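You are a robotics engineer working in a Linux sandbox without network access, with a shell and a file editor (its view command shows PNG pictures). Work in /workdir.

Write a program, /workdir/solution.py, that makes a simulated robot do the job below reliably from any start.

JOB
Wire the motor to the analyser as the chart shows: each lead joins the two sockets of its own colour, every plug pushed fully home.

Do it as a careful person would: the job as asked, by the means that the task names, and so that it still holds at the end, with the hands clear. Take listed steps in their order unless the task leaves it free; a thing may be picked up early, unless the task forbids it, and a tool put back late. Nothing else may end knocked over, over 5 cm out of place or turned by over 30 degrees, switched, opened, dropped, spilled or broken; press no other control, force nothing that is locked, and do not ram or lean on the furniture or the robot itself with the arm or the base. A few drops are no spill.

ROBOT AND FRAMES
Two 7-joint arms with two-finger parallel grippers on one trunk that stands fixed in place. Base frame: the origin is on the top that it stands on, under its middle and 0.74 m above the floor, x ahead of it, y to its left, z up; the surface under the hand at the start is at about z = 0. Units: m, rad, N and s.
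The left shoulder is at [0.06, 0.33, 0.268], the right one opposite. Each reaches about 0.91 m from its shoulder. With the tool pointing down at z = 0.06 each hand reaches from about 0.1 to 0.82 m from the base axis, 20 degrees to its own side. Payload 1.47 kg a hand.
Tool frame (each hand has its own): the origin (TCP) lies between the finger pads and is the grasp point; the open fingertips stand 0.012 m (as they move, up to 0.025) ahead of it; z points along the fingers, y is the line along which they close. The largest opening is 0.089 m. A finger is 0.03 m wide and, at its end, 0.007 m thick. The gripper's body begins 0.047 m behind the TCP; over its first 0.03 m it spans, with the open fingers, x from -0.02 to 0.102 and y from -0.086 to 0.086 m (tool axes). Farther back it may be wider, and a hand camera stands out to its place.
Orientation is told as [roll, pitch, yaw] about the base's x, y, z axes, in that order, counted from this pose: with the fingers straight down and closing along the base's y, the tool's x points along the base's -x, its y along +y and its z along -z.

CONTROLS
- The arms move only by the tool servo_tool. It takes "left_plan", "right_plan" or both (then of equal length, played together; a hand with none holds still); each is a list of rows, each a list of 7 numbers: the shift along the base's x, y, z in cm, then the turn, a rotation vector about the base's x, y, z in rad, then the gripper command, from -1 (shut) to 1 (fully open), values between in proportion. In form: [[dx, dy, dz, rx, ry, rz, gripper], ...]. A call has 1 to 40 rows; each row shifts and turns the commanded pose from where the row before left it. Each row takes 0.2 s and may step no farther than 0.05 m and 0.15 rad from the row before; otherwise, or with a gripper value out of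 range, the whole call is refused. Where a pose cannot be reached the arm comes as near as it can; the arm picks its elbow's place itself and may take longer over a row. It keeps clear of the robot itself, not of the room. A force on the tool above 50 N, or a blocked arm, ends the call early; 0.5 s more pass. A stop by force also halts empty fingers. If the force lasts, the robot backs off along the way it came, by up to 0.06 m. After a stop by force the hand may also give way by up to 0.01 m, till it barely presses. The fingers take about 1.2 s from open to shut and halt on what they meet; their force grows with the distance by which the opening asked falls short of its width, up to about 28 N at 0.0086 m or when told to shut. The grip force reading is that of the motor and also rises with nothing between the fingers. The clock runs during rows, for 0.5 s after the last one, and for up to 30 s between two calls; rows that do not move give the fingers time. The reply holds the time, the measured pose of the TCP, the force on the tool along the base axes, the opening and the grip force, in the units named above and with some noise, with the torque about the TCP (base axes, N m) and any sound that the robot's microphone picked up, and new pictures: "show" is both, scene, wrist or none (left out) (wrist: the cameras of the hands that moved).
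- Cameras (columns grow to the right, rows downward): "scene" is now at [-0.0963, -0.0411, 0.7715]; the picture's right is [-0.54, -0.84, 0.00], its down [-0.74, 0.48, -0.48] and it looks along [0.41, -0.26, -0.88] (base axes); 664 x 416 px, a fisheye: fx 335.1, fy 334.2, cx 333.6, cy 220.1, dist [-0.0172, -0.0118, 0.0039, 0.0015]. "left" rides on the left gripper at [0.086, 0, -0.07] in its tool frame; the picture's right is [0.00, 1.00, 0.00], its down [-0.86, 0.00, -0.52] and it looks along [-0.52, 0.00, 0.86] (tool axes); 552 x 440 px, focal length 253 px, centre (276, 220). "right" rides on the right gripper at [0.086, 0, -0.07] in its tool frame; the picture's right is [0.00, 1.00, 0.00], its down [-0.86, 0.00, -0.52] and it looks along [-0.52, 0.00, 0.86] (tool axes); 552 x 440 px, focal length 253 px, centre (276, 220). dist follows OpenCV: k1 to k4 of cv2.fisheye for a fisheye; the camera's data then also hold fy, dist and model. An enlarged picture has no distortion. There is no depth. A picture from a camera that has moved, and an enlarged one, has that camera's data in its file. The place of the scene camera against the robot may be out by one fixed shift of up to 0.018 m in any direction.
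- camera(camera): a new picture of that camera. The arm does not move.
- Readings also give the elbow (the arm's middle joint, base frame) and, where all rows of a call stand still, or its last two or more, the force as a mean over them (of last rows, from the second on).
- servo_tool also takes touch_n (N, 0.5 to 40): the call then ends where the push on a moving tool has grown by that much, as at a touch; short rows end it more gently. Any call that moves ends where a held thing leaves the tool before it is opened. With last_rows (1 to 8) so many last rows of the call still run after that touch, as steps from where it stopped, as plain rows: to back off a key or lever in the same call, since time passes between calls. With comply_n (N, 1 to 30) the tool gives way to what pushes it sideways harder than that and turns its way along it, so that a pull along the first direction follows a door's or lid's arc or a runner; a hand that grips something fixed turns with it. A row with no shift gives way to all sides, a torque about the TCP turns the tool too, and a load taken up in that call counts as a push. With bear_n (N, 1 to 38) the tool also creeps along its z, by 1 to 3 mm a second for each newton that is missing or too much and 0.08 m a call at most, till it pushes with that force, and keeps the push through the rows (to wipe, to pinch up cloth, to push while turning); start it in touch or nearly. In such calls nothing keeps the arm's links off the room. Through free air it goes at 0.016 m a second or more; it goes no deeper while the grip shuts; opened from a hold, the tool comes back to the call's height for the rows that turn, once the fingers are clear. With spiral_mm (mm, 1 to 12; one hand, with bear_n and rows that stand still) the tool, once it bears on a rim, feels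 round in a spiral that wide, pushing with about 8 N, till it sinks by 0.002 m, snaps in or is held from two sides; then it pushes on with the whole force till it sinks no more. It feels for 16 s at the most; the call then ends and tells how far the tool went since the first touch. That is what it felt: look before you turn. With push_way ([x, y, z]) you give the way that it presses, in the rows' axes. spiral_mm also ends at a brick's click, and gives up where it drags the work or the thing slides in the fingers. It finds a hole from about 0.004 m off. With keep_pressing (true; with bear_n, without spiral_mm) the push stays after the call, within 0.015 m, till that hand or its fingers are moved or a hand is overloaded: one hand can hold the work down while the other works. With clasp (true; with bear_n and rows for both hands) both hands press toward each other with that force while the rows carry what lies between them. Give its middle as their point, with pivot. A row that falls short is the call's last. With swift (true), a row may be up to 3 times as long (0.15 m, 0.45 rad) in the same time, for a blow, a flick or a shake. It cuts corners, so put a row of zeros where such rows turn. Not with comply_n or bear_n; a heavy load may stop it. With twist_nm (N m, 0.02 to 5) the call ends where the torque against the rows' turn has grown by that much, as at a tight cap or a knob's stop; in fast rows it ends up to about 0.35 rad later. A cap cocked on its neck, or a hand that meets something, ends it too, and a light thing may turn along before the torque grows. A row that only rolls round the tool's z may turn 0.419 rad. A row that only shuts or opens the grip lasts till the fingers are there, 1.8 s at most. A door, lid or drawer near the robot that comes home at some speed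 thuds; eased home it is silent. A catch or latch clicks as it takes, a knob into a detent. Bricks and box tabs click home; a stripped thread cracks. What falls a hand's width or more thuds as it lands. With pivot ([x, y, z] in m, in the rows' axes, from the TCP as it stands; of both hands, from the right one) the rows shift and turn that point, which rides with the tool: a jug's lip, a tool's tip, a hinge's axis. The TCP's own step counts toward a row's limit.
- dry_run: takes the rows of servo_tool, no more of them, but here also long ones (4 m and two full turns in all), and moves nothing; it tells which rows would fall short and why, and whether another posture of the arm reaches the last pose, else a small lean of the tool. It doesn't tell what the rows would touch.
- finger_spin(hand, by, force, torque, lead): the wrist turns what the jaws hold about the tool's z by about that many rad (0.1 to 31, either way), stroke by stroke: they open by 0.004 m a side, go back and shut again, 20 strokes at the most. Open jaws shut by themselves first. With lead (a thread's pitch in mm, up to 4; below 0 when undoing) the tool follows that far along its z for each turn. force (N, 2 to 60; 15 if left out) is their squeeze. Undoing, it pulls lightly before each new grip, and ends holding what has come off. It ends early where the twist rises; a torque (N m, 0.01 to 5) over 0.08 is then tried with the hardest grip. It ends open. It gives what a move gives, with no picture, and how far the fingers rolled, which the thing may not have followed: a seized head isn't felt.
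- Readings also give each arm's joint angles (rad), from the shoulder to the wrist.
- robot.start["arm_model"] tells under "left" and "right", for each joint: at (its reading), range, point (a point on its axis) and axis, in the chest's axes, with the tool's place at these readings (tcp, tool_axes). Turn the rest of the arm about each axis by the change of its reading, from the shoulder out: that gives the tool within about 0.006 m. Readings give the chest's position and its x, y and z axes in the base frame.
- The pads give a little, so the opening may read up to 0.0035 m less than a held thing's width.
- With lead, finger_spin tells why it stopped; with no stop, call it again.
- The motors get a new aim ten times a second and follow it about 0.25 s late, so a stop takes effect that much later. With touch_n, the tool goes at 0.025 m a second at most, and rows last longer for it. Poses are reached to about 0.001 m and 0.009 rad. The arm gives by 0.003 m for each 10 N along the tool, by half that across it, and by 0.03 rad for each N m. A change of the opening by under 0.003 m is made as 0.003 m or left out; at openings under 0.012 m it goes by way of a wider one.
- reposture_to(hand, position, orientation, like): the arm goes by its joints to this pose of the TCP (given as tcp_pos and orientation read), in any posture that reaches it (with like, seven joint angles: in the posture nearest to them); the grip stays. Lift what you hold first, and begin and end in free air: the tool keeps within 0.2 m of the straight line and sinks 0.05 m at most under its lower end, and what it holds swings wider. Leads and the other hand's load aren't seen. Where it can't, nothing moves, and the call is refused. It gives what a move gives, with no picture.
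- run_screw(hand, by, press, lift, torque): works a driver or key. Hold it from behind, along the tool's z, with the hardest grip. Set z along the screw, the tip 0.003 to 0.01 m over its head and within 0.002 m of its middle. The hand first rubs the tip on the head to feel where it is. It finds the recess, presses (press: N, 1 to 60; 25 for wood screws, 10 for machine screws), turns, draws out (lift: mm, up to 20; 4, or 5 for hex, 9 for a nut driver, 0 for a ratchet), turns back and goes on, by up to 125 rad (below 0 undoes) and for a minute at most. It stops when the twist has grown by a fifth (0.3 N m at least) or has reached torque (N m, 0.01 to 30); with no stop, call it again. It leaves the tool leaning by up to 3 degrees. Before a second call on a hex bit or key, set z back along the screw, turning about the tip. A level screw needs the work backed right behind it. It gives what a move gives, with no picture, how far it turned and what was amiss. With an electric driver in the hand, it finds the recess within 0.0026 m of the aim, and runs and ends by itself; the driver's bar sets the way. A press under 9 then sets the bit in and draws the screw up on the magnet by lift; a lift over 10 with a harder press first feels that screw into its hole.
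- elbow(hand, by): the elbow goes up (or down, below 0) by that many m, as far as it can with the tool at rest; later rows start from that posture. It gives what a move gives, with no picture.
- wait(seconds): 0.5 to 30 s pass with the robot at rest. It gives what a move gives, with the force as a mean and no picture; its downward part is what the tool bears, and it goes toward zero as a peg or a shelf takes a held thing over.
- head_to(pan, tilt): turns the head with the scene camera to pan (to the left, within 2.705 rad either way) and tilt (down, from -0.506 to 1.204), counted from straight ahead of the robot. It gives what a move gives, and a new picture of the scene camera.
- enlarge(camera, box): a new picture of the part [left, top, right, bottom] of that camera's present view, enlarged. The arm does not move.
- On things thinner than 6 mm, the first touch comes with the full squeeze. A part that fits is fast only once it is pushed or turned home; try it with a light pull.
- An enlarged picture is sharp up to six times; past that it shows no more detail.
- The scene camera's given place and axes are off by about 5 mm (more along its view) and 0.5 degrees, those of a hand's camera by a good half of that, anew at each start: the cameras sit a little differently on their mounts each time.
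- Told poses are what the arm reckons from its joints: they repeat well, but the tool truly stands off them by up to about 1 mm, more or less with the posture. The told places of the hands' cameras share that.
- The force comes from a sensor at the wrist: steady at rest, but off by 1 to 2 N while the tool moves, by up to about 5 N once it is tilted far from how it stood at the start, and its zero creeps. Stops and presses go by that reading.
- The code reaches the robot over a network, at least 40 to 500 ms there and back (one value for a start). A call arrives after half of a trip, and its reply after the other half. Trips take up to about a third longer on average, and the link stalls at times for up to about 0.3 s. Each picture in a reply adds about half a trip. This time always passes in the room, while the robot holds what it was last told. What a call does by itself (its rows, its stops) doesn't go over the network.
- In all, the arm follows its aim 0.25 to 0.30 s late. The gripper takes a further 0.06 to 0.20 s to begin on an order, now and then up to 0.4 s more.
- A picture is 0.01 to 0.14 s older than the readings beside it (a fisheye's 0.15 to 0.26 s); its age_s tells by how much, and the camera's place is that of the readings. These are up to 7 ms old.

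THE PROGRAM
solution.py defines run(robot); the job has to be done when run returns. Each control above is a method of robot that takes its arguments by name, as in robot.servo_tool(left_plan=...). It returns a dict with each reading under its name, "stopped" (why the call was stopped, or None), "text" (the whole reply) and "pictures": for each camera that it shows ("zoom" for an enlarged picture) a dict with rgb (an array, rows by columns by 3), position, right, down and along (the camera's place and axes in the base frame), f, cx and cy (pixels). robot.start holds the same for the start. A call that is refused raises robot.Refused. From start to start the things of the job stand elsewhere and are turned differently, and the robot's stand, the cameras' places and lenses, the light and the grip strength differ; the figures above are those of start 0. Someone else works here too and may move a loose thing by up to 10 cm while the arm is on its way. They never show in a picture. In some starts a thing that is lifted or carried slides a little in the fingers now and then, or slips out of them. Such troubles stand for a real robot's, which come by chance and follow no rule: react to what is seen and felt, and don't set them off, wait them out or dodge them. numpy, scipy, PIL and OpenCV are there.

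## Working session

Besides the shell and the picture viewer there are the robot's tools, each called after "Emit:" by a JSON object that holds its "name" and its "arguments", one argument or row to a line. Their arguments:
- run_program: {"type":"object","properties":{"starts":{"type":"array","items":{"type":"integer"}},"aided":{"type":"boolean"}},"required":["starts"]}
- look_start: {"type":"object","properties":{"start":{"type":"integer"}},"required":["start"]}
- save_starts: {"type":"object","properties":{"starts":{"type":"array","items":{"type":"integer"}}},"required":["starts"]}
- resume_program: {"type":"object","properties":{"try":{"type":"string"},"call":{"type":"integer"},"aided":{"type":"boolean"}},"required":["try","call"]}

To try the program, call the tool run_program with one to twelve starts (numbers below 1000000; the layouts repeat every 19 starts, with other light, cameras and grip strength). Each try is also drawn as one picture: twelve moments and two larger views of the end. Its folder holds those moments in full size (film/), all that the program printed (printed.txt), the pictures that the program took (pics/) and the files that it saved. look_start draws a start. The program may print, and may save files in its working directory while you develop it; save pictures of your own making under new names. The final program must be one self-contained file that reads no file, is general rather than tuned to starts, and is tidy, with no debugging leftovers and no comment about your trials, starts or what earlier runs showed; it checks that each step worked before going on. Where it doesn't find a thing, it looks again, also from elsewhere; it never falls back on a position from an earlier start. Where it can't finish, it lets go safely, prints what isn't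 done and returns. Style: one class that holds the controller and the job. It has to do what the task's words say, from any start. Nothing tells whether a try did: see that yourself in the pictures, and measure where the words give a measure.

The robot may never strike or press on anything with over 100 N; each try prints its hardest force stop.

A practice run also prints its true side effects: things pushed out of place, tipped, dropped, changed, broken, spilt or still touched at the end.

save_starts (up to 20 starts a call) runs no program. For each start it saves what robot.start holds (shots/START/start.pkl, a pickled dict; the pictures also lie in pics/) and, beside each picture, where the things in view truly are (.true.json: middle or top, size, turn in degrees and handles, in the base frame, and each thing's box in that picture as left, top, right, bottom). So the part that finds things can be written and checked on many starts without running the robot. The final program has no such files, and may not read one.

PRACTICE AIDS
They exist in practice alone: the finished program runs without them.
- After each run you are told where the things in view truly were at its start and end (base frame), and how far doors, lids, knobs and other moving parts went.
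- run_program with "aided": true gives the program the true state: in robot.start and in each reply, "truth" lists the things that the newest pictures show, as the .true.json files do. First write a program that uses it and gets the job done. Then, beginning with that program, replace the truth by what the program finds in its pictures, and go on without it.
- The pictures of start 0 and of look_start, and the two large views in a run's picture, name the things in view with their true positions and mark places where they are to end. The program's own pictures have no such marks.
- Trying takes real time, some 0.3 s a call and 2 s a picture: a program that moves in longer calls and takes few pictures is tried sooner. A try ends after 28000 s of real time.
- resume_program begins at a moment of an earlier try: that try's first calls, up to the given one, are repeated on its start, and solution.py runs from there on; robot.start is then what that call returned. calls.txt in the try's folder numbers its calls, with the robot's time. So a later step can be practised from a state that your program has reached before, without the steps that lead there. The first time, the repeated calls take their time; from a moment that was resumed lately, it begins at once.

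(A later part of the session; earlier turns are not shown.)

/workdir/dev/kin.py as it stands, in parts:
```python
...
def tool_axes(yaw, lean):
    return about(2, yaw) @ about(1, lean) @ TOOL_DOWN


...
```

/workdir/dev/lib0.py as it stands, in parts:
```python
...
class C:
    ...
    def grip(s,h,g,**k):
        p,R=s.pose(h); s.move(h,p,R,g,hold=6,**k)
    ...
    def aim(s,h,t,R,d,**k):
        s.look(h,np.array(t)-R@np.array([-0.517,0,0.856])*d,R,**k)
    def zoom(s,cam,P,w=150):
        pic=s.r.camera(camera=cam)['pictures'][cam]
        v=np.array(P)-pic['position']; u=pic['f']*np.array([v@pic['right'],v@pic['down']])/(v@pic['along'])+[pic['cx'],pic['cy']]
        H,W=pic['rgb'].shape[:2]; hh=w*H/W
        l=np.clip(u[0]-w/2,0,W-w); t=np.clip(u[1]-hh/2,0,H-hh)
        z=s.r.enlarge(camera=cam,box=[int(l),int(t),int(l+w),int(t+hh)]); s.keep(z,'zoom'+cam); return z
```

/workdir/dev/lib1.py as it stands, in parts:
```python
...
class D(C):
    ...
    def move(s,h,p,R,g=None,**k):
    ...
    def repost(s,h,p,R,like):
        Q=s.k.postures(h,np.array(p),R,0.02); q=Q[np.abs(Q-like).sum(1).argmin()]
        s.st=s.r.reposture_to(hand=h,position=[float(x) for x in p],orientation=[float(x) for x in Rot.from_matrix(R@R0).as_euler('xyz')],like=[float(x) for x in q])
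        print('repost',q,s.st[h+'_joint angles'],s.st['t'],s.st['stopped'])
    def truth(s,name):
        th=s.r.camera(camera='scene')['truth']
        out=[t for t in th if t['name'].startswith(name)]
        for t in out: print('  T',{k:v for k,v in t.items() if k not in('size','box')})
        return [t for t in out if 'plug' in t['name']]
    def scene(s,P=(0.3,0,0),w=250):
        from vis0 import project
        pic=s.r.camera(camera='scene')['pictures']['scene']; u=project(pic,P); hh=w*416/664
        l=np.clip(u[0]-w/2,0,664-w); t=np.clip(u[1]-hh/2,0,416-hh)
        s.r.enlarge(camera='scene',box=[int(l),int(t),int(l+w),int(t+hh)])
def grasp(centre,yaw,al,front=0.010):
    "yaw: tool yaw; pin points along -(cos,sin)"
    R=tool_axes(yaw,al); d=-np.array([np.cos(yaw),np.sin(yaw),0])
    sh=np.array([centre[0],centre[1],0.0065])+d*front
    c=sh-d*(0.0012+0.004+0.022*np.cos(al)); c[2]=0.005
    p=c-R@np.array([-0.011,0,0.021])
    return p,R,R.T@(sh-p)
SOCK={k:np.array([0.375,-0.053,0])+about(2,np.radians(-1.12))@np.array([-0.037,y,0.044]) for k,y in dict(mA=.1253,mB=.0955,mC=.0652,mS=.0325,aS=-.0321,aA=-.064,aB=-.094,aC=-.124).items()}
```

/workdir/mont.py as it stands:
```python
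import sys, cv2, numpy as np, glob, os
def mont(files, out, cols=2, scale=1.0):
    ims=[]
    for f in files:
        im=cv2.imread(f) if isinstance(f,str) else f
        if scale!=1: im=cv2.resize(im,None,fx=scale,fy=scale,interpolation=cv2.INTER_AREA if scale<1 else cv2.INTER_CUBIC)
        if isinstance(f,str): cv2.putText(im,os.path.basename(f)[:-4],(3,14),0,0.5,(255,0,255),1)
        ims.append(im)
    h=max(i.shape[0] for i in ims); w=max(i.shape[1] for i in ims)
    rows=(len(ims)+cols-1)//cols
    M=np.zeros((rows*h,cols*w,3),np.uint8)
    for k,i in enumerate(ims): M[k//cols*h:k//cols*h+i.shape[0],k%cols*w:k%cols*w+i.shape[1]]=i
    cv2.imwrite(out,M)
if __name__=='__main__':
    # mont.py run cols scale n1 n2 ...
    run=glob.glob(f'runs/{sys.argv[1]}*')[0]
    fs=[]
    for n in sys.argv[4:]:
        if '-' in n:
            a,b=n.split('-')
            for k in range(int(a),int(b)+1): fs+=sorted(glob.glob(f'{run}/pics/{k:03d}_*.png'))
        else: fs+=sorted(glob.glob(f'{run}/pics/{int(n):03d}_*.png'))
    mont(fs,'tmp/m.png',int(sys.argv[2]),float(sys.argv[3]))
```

```bash
cd /workdir; grep -v '^    \["stopped' runs/007_start19/printed.txt | sed 's/stopped in row.*got/TOUCH/; s/ q \[.*//' | head -30;  python3 - <<'EOF'
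import glob
from mont import mont
fs=sorted(glob.glob('runs/007_start19/pics/*.png'))
z=[f for f in fs if 'zoom' in f]
mont(z,'tmp/m.png',4,0.75)
EOF
```

```text
left [0.359  0.0155 0.0906] -> [0.3591, 0.0151, 0.0908] [0.0, -0.612, -3.135] F [-0.2, 0.0, -0.7] w 0.013 28.0 None 35.6
left [0.359  0.0155 0.0906] -> [0.359, 0.0159, 0.0907] [0.0, -0.612, 3.138] F [-0.3, 0.1, -0.7] w 0.013 28.1 None 36.6
left [0.359  0.0155 0.0826] -> [0.3591, 0.0156, 0.0868] [0.0, -0.612, 3.138] F [-0.4, 0.1, -0.1] w 0.013 27.5 TOUCH 39.3
left [0.3591 0.0156 0.0906] -> [0.3591, 0.0157, 0.0901] [0.0, -0.607, -3.14] F [0.0, -0.1, -0.3] w 0.013 27.7 None 40.6
left [0.359  0.0145 0.0906] -> [0.3589, 0.0147, 0.0912] [0.0, -0.607, -3.14] F [0.1, 0.1, -0.5] w 0.013 27.8 None 41.6
left [0.359  0.0145 0.0906] -> [0.359, 0.0145, 0.0901] [0.0, -0.616, -3.14] F [-0.1, 0.0, -0.6] w 0.013 28.1 None 42.6
left [0.359  0.0145 0.0826] -> [0.359, 0.0146, 0.0865] [0.0, -0.616, -3.14] F [-0.1, -0.2, -0.2] w 0.013 27.9 TOUCH 45.4
left [0.359  0.0146 0.0906] -> [0.3588, 0.0146, 0.0906] [0.0, -0.607, -3.139] F [0.0, 0.1, -0.6] w 0.013 27.4 None 46.7
left [0.359  0.0137 0.0906] -> [0.3587, 0.0134, 0.0904] [0.0, -0.607, 3.135] F [-0.1, 0.0, -0.8] w 0.013 28.2 None 47.7
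left [0.359  0.0137 0.0906] -> [0.3597, 0.0144, 0.0905] [0.0, -0.616, -3.14] F [-0.3, -0.1, -0.6] w 0.013 28.1 None 48.8
left [0.359  0.0137 0.0826] -> [0.3598, 0.0142, 0.0865] [0.002, -0.616, -3.14] F [0.0, 0.2, 0.1] w 0.013 27.8 TOUCH 51.5
left [0.3598 0.0142 0.0906] -> [0.3597, 0.014, 0.091] [0.001, -0.607, -3.14] F [-0.1, 0.1, -0.6] w 0.013 28.2 None 52.9
left [0.361  0.0125 0.0906] -> [0.3606, 0.0127, 0.0905] [0.002, -0.608, 3.135] F [-0.1, 0.0, -0.4] w 0.013 28.2 None 53.9
left [0.361  0.0125 0.0906] -> [0.3608, 0.0128, 0.0905] [0.002, -0.616, -3.14] F [-0.2, 0.0, -0.7] w 0.013 28.0 None 54.9
left [0.361  0.0125 0.0826] -> [0.3613, 0.012, 0.0837] [-0.009, -0.607, -3.134] F [-0.4, -0.3, 0.0] w 0.013 27.8 TOUCH 58.9
left [0.3613 0.012  0.0906] -> [0.3613, 0.012, 0.0902] [0.002, -0.608, -3.14] F [-0.1, 0.0, -0.3] w 0.013 27.6 None 60.2
left [0.357  0.0125 0.0906] -> [0.357, 0.012, 0.0916] [0.002, -0.616, 3.135] F [-0.1, 0.3, -0.7] w 0.013 28.4 None 61.3
left [0.357  0.0125 0.0906] -> [0.3568, 0.013, 0.0906] [-0.009, -0.607, -3.135] F [-0.2, -0.2, -0.7] w 0.013 28.0 None 62.3
left [0.357  0.0125 0.0826] -> [0.3569, 0.0133, 0.087] [0.004, -0.607, -3.14] F [0.0, 0.2, 0.1] w 0.013 28.0 TOUCH 64.7
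left [0.3569 0.0133 0.0906] -> [0.357, 0.0132, 0.0902] [-0.007, -0.616, -3.134] F [-0.3, 0.2, -0.8] w 0.013 27.9 None 66.0
left [0.359  0.011  0.0906] -> [0.3591, 0.011, 0.0903] [0.003, -0.608, 3.133] F [-0.1, 0.1, -0.7] w 0.013 27.8 None 67.2
left [0.359  0.011  0.0906] -> [0.3591, 0.0113, 0.0914] [0.003, -0.616, -3.142] F [-0.1, 0.0, -0.8] w 0.013 27.8 None 68.2
left [0.359  0.011  0.0826] -> [0.359, 0.0112, 0.0868] [0.003, -0.607, -3.142] F [0.0, 0.1, 0.0] w 0.013 27.7 TOUCH 71.1
left [0.359  0.0112 0.0906] -> [0.359, 0.0111, 0.0901] [-0.005, -0.616, -3.136] F [-0.2, 0.2, -0.8] w 0.013 28.1 None 72.4
left [0.359  0.0125 0.0906] -> [0.3589, 0.0117, 0.0912] [-0.005, -0.605, 3.138] F [-0.2, 0.0, -0.9] w 0.013 28.1 None 73.5
left [0.359  0.0125 0.0906] -> [0.359, 0.013, 0.09] [0.005, -0.615, 3.142] F [0.1, 0.2, -0.7] w 0.013 27.9 None 74.5
1 [0.3591, 0.0131, 0.0889] [-0.2, 0.0, -0.6] [0.0, 0.0, 0.02] None []
2 [0.3593, 0.0129, 0.0866] [-0.1, 0.1, -0.7] [-0.02, 0.02, 0.04] None []
3 [0.3595, 0.0129, 0.0865] [-1.0, 1.1, 4.8] [0.06, 0.13, -0.01] None []
4 [0.3609, 0.0124, 0.0837] [1.8, -0.5, 2.0] [-0.04, -0.02, 0.04] None []
```

View /workdir/tmp/m.png

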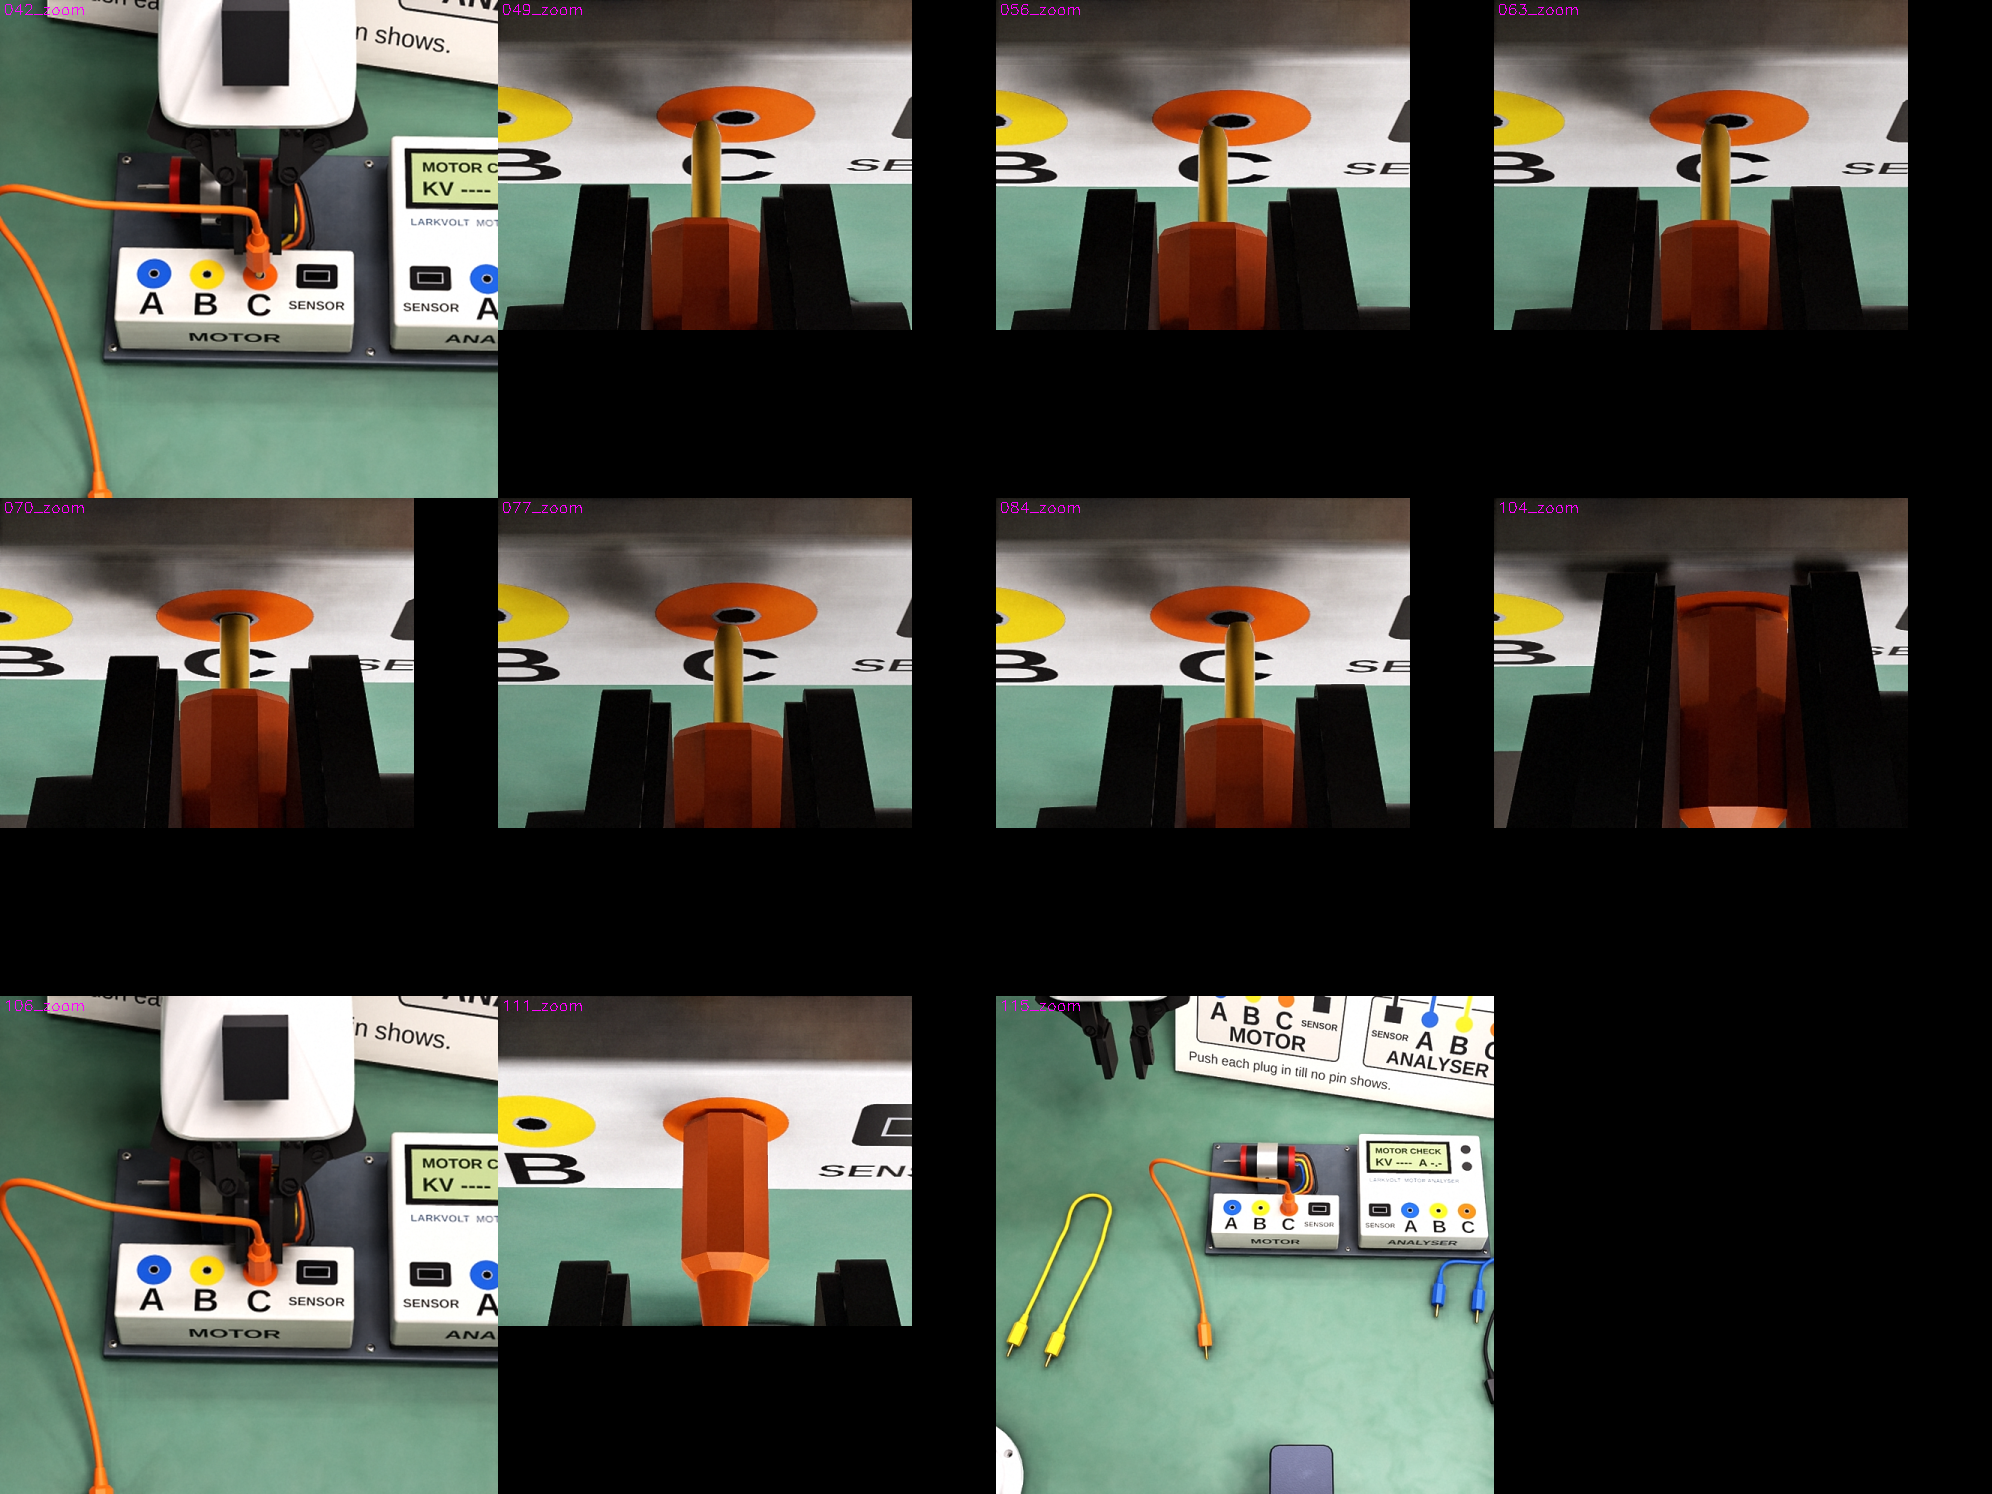

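```bash
cd /workdir; cat >> dev/lib1.py <<'EOF'
def grasp2(t,al,front,fit=0.0):
    "from truth; al: angle between plug and finger normal"
    y=np.radians(t['yaw']); tl=np.radians(t['tilt'])
    best=None
    ax=np.array([np.sin(y)*np.sin(tl),-np.cos(y)*np.sin(tl),np.cos(tl)])
    return ax
def extra(st): return [l for l in st['text'].split('\n') if not l.startswith(('t:','left','right','chest','head'))]
def push(c,h,n=14,top=25,step=0.2):
    for k in range(n):
        c.st=c.r.servo_tool(**{h+'_plan':[[0,0,-step/2,0,0,0,-1]]*2+[[0,0,0,0,0,0,-1]]*2})
        print(k,c.st[h+'_tcp_pos'],c.st[h+'_orientation'],c.st[h+'_ft_force'],c.st[h+'_torque'],c.st['stopped'],extra(c.st))
        if c.st[h+'_ft_force'][2]>top: break
EOF
cat > solution.py <<'EOF'
import sys; sys.path.insert(0,'/workdir/dev')
from lib1 import *
def run(robot):
    c=D(robot); h='right'; al=np.radians(55); c.st=robot.wait(seconds=0.5)
    c.move('left',[0.36,0.25,0.28],tool_axes(np.pi,-0.3))
    c.aim(h,[0.14,-0.21,0.006],tool_axes(0.2,-0.3),0.17); c.zoom(h,[0.14,-0.21,0.006],110)
    p,R,sh=grasp([0.153,-0.196],np.radians(12),al,0.0125); p[2]+=0.0015
    c.move(h,p+[0.05,0,0.15],tool_axes(0.2,0.2))
    c.repost(h,p+[0,0,0.12],R,[0.018,0.1,0.486,2.555,0.147,1.5,-2.9])
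    c.move(h,p+[0,0,0.02],R,g=-0.2,hold=4,show='wrist')
    c.move(h,p,R,step=0.004,show='wrist')
    c.grip(h,-1)
    c.move(h,p+[0,0,0.08],R,step=0.02,show='both')
    c.zoom(h,p+[0,0,0.08]+R@sh,120)
    c.truth('sensor')
    R2=tool_axes(-np.pi-0.02,al-np.pi/2); p2=SOCK['aS']-R2@sh+[0.002,0,0]
    c.move(h,(p+p2)/2+[0,0,0.10],tool_axes(-np.pi/2,0.2),show='both')
    c.move(h,p2+[0,0,0.06],R2,show='both')
    c.truth('sensor')
    c.move(h,p2+[0,0,0.013],R2,step=0.02,show='both')
    c.zoom(h,SOCK['aS']+[0,0,0.01],92)
    c.scene(SOCK['aS'],110)
    c.move(h,p2+[0,0,0.003],R2,step=0.0005,touch_n=2.5)
    c.zoom(h,SOCK['aS']+[0,0,0.01],92)
    c.truth('sensor')
EOF
```

```text
(no output)
```

Emit:
{"name": "resume_program", "arguments": {
  "try": "007_start19",
  "call": 100,
  "aided": true
}}

```text
start 19: the program crashed; ended at 101 s after 2 calls; force stops 0; side effects: none; picture: runs/008_start19/film.png
truly, at the start (base frame, m): blue phase lead middle [0.315, -0.232, 0.004]; blue phase plug middle [0.255, -0.146, 0.006], turned 81.0 degrees; blue phase plug middle [0.248, -0.187, 0.006], turned 81.0 degrees; yellow phase lead middle [0.308, 0.246, 0.003]; yellow phase plug middle [0.211, 0.294, 0.006], turned 75.0 degrees; yellow phase plug middle [0.2, 0.253, 0.006], turned 75.0 degrees; orange phase lead middle [0.301, 0.138, 0.003]; orange phase plug middle [0.194, 0.155, 0.006], turned 92.0 degrees; orange phase plug middle [0.196, 0.113, 0.006], turned 92.0 degrees; sensor lead middle [0.254, -0.234, 0.003]; sensor plug middle [0.153, -0.196, 0.006], turned 102.0 degrees; sensor plug middle [0.161, -0.237, 0.006], turned 102.0 degrees; motor test rig middle [0.375, -0.053, 0.027], turned -91.0 degrees; wiring chart middle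 [0.613, -0.073, 0.133], turned -101.0 degrees
truly, at the end (base frame, m): blue phase lead middle [0.315, -0.232, 0.004]; blue phase plug middle [0.255, -0.146, 0.006], turned 81.0 degrees; blue phase plug middle [0.248, -0.187, 0.006], turned 81.0 degrees; yellow phase lead middle [0.308, 0.246, 0.003]; yellow phase plug middle [0.211, 0.294, 0.006], turned 75.0 degrees; yellow phase plug middle [0.2, 0.253, 0.006], turned 75.0 degrees; orange phase lead middle [0.314, 0.095, 0.092]; orange phase plug middle [0.34, 0.012, 0.055], turned -90.0 degrees; orange phase plug middle [0.209, 0.098, 0.009], turned -103.0 degrees; sensor lead middle [0.254, -0.234, 0.003]; sensor plug middle [0.153, -0.196, 0.006], turned 102.0 degrees; sensor plug middle [0.161, -0.237, 0.006], turned 102.0 degrees; motor test rig middle [0.375, -0.053, 0.027], turned -91.0 degrees; wiring chart middle [0.613, -0.073, 0.133], turned -101.0 degrees
left [0.36 0.25 0.28] -> [0.3599, 0.2506, 0.2795] [-0.002, -0.296, -3.14] F [-0.1, 0.1, 0.1] w 0.0194 0.0 None 101.0 q [-0.213, -0.346, 0.365, 2.183, 0.154, 1.581, 0.094] 0.4
Traceback (most recent call last):
  File "solution.py", line 6, in run
    c.aim(h,[0.14,-0.21,0.006],tool_axes(0.2,-0.3),0.17); c.zoom(h,[0.14,-0.21,0.006],110)
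    ~~~~~^^^^^^^^^^^^^^^^^^^^^^^^^^^^^^^^^^^^^^^^^^^^^^^
  File "/workdir/dev/lib0.py", line 30, in aim
    s.look(h,np.array(t)-R@np.array([-0.517,0,0.856])*d,R,**k)
    ~~~~~~^^^^^^^^^^^^^^^^^^^^^^^^^^^^^^^^^^^^^^^^^^^^^^^^^^^^
  File "/workdir/dev/lib0.py", line 28, in look
    s.move(h,np.array(c)-R@np.array([0.086,0,-0.07]),R,show='wrist',**k)
    ~~~~~~^^^^^^^^^^^^^^^^^^^^^^^^^^^^^^^^^^^^^^^^^^^^^^^^^^^^^^^^^^^^^^
  File "/workdir/dev/lib1.py", line 15, in move
    assert (q>s.k.limits[h][:,0]).all() and (q<s.k.limits[h][:,1]).all(),('limit',q)
           ^^^^^^^^^^^^^^^^^^^^^^^^^^^^^^^^^^^^^^^^^^^^^^^^^^^^^^^^^^^^^
AssertionError: ('limit', array([ 0.8633, -1.7679, -0.3996,  3.1865, -0.5126,  1.5936, -2.3876]))
```

```bash
cd /workdir; sed -i "s/c.aim(h,\[0.14,-0.21,0.006\],tool_axes(0.2,-0.3),0.17); c.zoom(h,\[0.14,-0.21,0.006\],110)/c.move(h,[0.3,-0.2,0.2],tool_axes(0,0.3))/; s/    c.move(h,p+\[0.05,0,0.15\],tool_axes(0.2,0.2))//" solution.py; cat solution.py | head -12
```

```text
import sys; sys.path.insert(0,'/workdir/dev')
from lib1 import *
def run(robot):
    c=D(robot); h='right'; al=np.radians(55); c.st=robot.wait(seconds=0.5)
    c.move('left',[0.36,0.25,0.28],tool_axes(np.pi,-0.3))
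    c.move(h,[0.3,-0.2,0.2],tool_axes(0,0.3))
    p,R,sh=grasp([0.153,-0.196],np.radians(12),al,0.0125); p[2]+=0.0015

    c.repost(h,p+[0,0,0.12],R,[0.018,0.1,0.486,2.555,0.147,1.5,-2.9])
    c.move(h,p+[0,0,0.02],R,g=-0.2,hold=4,show='wrist')
    c.move(h,p,R,step=0.004,show='wrist')
    c.grip(h,-1)
```

Emit:
{"name": "resume_program", "arguments": {
  "try": "007_start19",
  "call": 100,
  "aided": true
}}

```text
start 19: the program ran to its end; ended at 128 s after 23 calls; force stops 0; side effects: sensor lead is still touched; picture: runs/009_start19/film.png
truly, at the start (base frame, m): blue phase lead middle [0.315, -0.232, 0.004]; blue phase plug middle [0.255, -0.146, 0.006], turned 81.0 degrees; blue phase plug middle [0.248, -0.187, 0.006], turned 81.0 degrees; yellow phase lead middle [0.308, 0.246, 0.003]; yellow phase plug middle [0.211, 0.294, 0.006], turned 75.0 degrees; yellow phase plug middle [0.2, 0.253, 0.006], turned 75.0 degrees; orange phase lead middle [0.301, 0.138, 0.003]; orange phase plug middle [0.194, 0.155, 0.006], turned 92.0 degrees; orange phase plug middle [0.196, 0.113, 0.006], turned 92.0 degrees; sensor lead middle [0.254, -0.234, 0.003]; sensor plug middle [0.153, -0.196, 0.006], turned 102.0 degrees; sensor plug middle [0.161, -0.237, 0.006], turned 102.0 degrees; motor test rig middle [0.375, -0.053, 0.027], turned -91.0 degrees; wiring chart middle [0.613, -0.073, 0.133], turned -101.0 degrees
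truly, at the end (base frame, m): blue phase lead middle [0.319, -0.23, 0.005]; blue phase plug middle [0.255, -0.146, 0.006], turned 80.0 degrees; blue phase plug middle [0.251, -0.189, 0.007], turned 84.0 degrees; yellow phase lead middle [0.308, 0.246, 0.003]; yellow phase plug middle [0.211, 0.294, 0.006], turned 75.0 degrees; yellow phase plug middle [0.2, 0.253, 0.006], turned 75.0 degrees; orange phase lead middle [0.314, 0.095, 0.092]; orange phase plug middle [0.34, 0.012, 0.055], turned -90.0 degrees; orange phase plug middle [0.209, 0.098, 0.009], turned -103.0 degrees; sensor lead middle [0.239, -0.069, 0.078]; sensor plug middle [0.338, -0.084, 0.064], turned -91.0 degrees; sensor plug middle [0.166, -0.161, 0.009], turned -50.0 degrees; motor test rig middle [0.375, -0.053, 0.027], turned -91.0 degrees; wiring chart middle [0.613, -0.073, 0.133], turned -101.0 degrees
-0.1926  0.1076] -> [0.1691, -0.1925, 0.1077] [0.005, 0.961, 0.21] F [-0.5, 0.1, -0.9] w 0.0169 27.5 None 113.8 q [0.0, 0.042, 0.531, 2.545, 0.253, 1.496, -2.957] 2.0
  T {'name': 'sensor lead', 'centre': [0.242, -0.227, 0.027], 'corners': [[0.165, -0.231, 0.006], [0.297, -0.264, 0.003], [0.307, -0.238, 0.005], [0.173, -0.191, 0.087]], 'top_z': 0.087}
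  T {'name': 'sensor plug', 'centre': [0.153, -0.196, 0.087], 'yaw': 102.0, 'tilt': 90, 'foot_top_z': [0.08, 0.093]}
  T {'name': 'sensor plug', 'centre': [0.145, -0.237, 0.006], 'yaw': 106.0, 'tilt': 90, 'foot_top_z': [0.0, 0.012]}
right [ 0.2639 -0.1387  0.1501] -> [0.2635, -0.1386, 0.1497] [-0.002, 0.2, -1.573] F [0.2, 0.5, 1.2] w 0.0173 27.4 None 118.2 q [-0.075, -0.885, 0.721, 2.85, 0.827, 1.1, -1.531] 3.5
right [ 0.3589 -0.0848  0.1327] -> [0.3582, -0.0852, 0.1323] [-0.004, -0.611, 3.126] F [-0.1, 0.1, -0.2] w 0.0173 28.1 None 121.9 q [-1.576, -0.632, 1.904, 1.969, 0.714, 1.669, 0.026] 3.8
  T {'name': 'sensor lead', 'centre': [0.228, -0.124, 0.117], 'corners': [[0.153, -0.182, 0.013], [0.153, -0.182, 0.013], [0.337, -0.085, 0.136], [0.334, -0.083, 0.155]], 'top_z': 0.168}
  T {'name': 'sensor plug', 'centre': [0.337, -0.084, 0.116], 'yaw': -91.0, 'tilt': 1, 'foot_top_z': [0.094, 0.138]}
  T {'name': 'sensor plug', 'centre': [0.141, -0.198, 0.01], 'yaw': 52.0, 'tilt': 82, 'foot_top_z': [-0.001, 0.022]}
right [ 0.3589 -0.0848  0.0857] -> [0.3594, -0.0849, 0.0862] [0.007, -0.612, 3.112] F [0.0, 0.2, 0.2] w 0.0173 28.5 None 123.6 q [-1.632, -0.721, 1.984, 1.988, 0.787, 1.604, -0.017] 2.1
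right [ 0.3589 -0.0848  0.0757] -> [0.3595, -0.0848, 0.0811] [-0.003, -0.613, 3.126] F [-0.5, 0.5, 0.6] w 0.0173 28.0 stopped in row 15 (right hand): the force on the tool changed by as much as was asked; the commanded pose now lies on the row's line, as far along as the tool got 127.9 q [-1.641, -0.73, 1.995, 1.99, 0.796, 1.597, -0.035] 2.9
    ["stopped in row 15 (right hand): the force on the tool changed by as much as was asked; the commanded pose now lies on the row's line, as far along as the tool got"]
  T {'name': 'sensor lead', 'centre': [0.239, -0.069, 0.078], 'corners': [[0.194, -0.024, 0.083], [0.182, -0.148, 0.013], [0.339, -0.085, 0.085], [0.33, -0.079, 0.11]], 'top_z': 0.118}
  T {'name': 'sensor plug', 'centre': [0.338, -0.084, 0.064], 'yaw': -91.0, 'tilt': 1, 'foot_top_z': [0.043, 0.086]}
  T {'name': 'sensor plug', 'centre': [0.166, -0.161, 0.009], 'yaw': -50.0, 'tilt': 77, 'foot_top_z': [-0.002, 0.019]}
```

```bash
cd /workdir; ls; ls dev runs tmp | head -120; cat dev/kin.py
```

```text
dev
mont.py
pics
runs
shots
solution.py
start0
tmp
dev:
__pycache__
kin.py
kin0.py
lib0.py
lib1.py
vis0.py

runs:
002_start0
003_start0
004_start0
005_start0
006_start0
006_start19
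007_start19
008_start19
009_start19

tmp:
a.py
ba.py
m.png
m0.png
m12.png
m18.png
m6.png
import numpy as np
from scipy.spatial.transform import Rotation

HANDS = ("left", "right")
SIDE = {"left": -1.0, "right": 1.0}
UP = np.array([0.0, 0.0, 1.0])
# Arm at zero angles, from the shoulder: elbow, wrist, TCP.
ELBOW = np.array([0.0525, 0.0, 0.293])
WRIST = np.array([-0.025, 0.0, 0.6355])
TCP = np.array([-0.101, 0.0, 0.8823])
TOOL_AT_ZERO = np.diag([-1.0, -1.0, 1.0])
TOOL_DOWN = np.diag([-1.0, 1.0, -1.0])
JOINT_POINTS = np.array([[0, 0, 0], [0, 0, 0], [0, 0, 0], ELBOW, WRIST, WRIST, TCP])
LINK_BALLS = np.array([
    [0, 0, 0, -0.245, 0.065], [0, 0, 0, -0.19, 0.052], [0, 0, 0, -0.14, 0.052],
    [1, 0, 0, -0.08, 0.054], [1, 0, 0, 0, 0.056], [1, 0, 0.05, 0, 0.052],
    [2, 0, 0.09, 0, 0.055], [2, 0, 0.09, 0.06, 0.052], [2, 0, 0.085, 0.125, 0.055], [2, 0, 0.01, 0.135, 0.054], [2, 0, 0, 0.19, 0.05],
    [3, 0.015, 0, 0.24, 0.052], [3, 0.0525, 0, 0.293, 0.054],
    [4, 0.0525, -0.075, 0.293, 0.052], [4, 0.015, -0.075, 0.345, 0.05], [4, -0.025, -0.07, 0.395, 0.052], [4, -0.025, -0.01, 0.41, 0.048],
    [5, -0.025, 0, 0.47, 0.044], [5, -0.025, -0.01, 0.52, 0.046], [5, -0.025, -0.045, 0.575, 0.04], [5, -0.025, -0.055, 0.6355, 0.044],
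    [6, -0.025, 0, 0.6355, 0.046], [6, -0.101, 0, 0.62, 0.046], [6, -0.09, 0, 0.665, 0.048], [6, -0.101, 0, 0.71, 0.043]])
HAND_BALLS = np.array([
    [0, 0.018, -0.135, 0.039], [0, -0.018, -0.135, 0.039], [0, 0.022, -0.1, 0.036], [0, -0.022, -0.1, 0.036],
    [0, 0.024, -0.068, 0.033], [0, -0.024, -0.068, 0.033], [0, 0.05, -0.165, 0.012], [0, -0.05, -0.165, 0.012],
    [-0.046, 0, -0.095, 0.018], [-0.046, 0, -0.11, 0.018],
    [0.093, 0, -0.082, 0.021], [0.06, 0, -0.105, 0.014],
    [0, 0.055, -0.045, 0.014], [0, -0.055, -0.045, 0.014], [0, 0.03, -0.028, 0.016], [0, -0.03, -0.028, 0.016]])


def unit(v):
    v = np.asarray(v, float)
    return v / np.maximum(np.linalg.norm(v, axis=-1, keepdims=True), 1e-12)


def about(axis, angle):
    """Rotation matrices about the x, y or z axis (0, 1, 2), for any array of angles."""
    angle = np.asarray(angle, float)
    out = np.zeros(angle.shape + (3, 3))
    i, j = (axis + 1) % 3, (axis + 2) % 3
    out[..., axis, axis] = 1
    out[..., i, i] = out[..., j, j] = np.cos(angle)
    out[..., j, i] = np.sin(angle)
    out[..., i, j] = -out[..., j, i]
    return out


def apply(R, v):
    return (R @ np.asarray(v, float)[..., None])[..., 0]


def tool_axes(yaw, lean):
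    return about(2, yaw) @ about(1, lean) @ TOOL_DOWN


def turn_between(a, b):
    return Rotation.from_matrix(b @ np.swapaxes(a, -1, -2)).as_rotvec()


class Kin:
    def __init__(self, start):
        model = start["arm_model"]
        self.shoulder = {h: np.add(start["chest position"], model[h]["point"][0]) for h in HANDS}
        self.limits = {h: np.array(model[h]["range"]) for h in HANDS}

    def frames(self, hand, q):
        q = np.asarray(q, float)
        R = np.broadcast_to(np.eye(3), q.shape[:-1] + (3, 3))
        t = np.broadcast_to(self.shoulder[hand], q.shape[:-1] + (3,))
        Rs, ts = [R], [t]
        for i, point in enumerate(JOINT_POINTS):
            turned = R @ (about(1, q[..., i]) if i % 2 else about(2, SIDE[hand] * q[..., i]))
            t = t + (R - turned) @ point
            R = turned
            Rs.append(R)
            ts.append(t)
        return np.stack(Rs, -3), np.stack(ts, -2)

    def forward(self, hand, q):
        R, t = self.frames(hand, q)
        return R[..., 7, :, :] @ TCP + t[..., 7, :], R[..., 7, :, :] @ TOOL_AT_ZERO

    def balls(self, hand, q):
        R, t = self.frames(hand, q)
        link = np.r_[LINK_BALLS[:, 0].astype(int), np.full(len(HAND_BALLS), 7)]
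        local = np.vstack([LINK_BALLS[:, 1:4] * [1, SIDE[hand], 1], TCP + HAND_BALLS[:, :3] @ TOOL_AT_ZERO])
        return apply(R[..., link, :, :], local) + t[..., link, :]

    def postures(self, hand, p, R, step=0.06):
        s = SIDE[hand]
        low, high = self.limits[hand].T
        q7 = np.tile(np.arange(low[6], high[6], step), 4)
        branch, flip = np.repeat([[1, -1, 1, -1], [1, 1, -1, -1]], len(q7) // 4, axis=1)
        R6 = R @ TOOL_AT_ZERO @ about(2, -s * q7)
        reach = p + R6 @ (WRIST - TCP) - self.shoulder[hand]
        fore = WRIST - ELBOW
        a, b = np.linalg.norm(ELBOW), np.linalg.norm(fore)
        with np.errstate(invalid="ignore", divide="ignore"):
            q4 = np.arccos(((reach ** 2).sum(1) - a * a - b * b) / (2 * a * b))
            q4 += np.arctan2(ELBOW[0], ELBOW[2]) - np.arctan2(fore[0], fore[2])
            R4 = about(1, q4)
            u0, u = unit(ELBOW + R4 @ fore), unit(reach)
            cos = (R4[:, :, 2] * u0).sum(1)
            n0 = unit(R4[:, :, 2] - cos[:, None] * u0)
            along = (R6[:, :, 1] * u).sum(1)
            across = unit(R6[:, :, 1] - along[:, None] * u)
            c = -cos * along / np.sqrt((1 - cos ** 2) * (1 - along ** 2))
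            n = c[:, None] * across + (branch * np.sqrt(1 - c * c))[:, None] * np.cross(u, across)
        R3 = np.stack([u, n, np.cross(u, n)], -1) @ np.stack([u0, n0, np.cross(u0, n0)], -2)
        rest = np.swapaxes(R3 @ R4, 1, 2) @ R6
        q6 = np.arctan2(-rest[:, 2, 0], rest[:, 2, 2])
        q = np.column_stack([
            s * np.arctan2(flip * R3[:, 1, 2], flip * R3[:, 0, 2]), flip * np.arccos(np.clip(R3[:, 2, 2], -1, 1)),
            s * np.arctan2(flip * R3[:, 2, 1], -flip * R3[:, 2, 0]), q4,
            s * np.arctan2(-rest[:, 0, 1], rest[:, 1, 1]), q6, q7])
        return q[((q > low) & (q < high)).all(1)]

    def follow(self, hand, q, p, R):
        """Least joint motion that brings the postures q to the near pose(s) p, R."""
        q = np.array(q, float)
        for _ in range(2):
            Rs, ts = self.frames(hand, q)
            tcp = Rs[..., 7, :, :] @ TCP + ts[..., 7, :]
            axes = np.stack([Rs[..., i, :, 1] if i % 2 else SIDE[hand] * Rs[..., i, :, 2] for i in range(7)], -2)
            points = apply(Rs[..., :7, :, :], JOINT_POINTS) + ts[..., :7, :]
            Jt = np.concatenate([np.cross(axes, tcp[..., None, :] - points), axes], -1)
            D = R @ np.swapaxes(Rs[..., 7, :, :] @ TOOL_AT_ZERO, -1, -2)
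            turn = np.stack([D[..., 2, 1] - D[..., 1, 2], D[..., 0, 2] - D[..., 2, 0], D[..., 1, 0] - D[..., 0, 1]], -1) / 2
            miss = np.concatenate([p - tcp, turn], -1)
            q += (Jt @ np.linalg.solve(np.swapaxes(Jt, -1, -2) @ Jt + 1e-5 * np.eye(6), miss[..., None]))[..., 0]
        return q
RADII = np.r_[LINK_BALLS[:, 4], HAND_BALLS[:, 3]]
```

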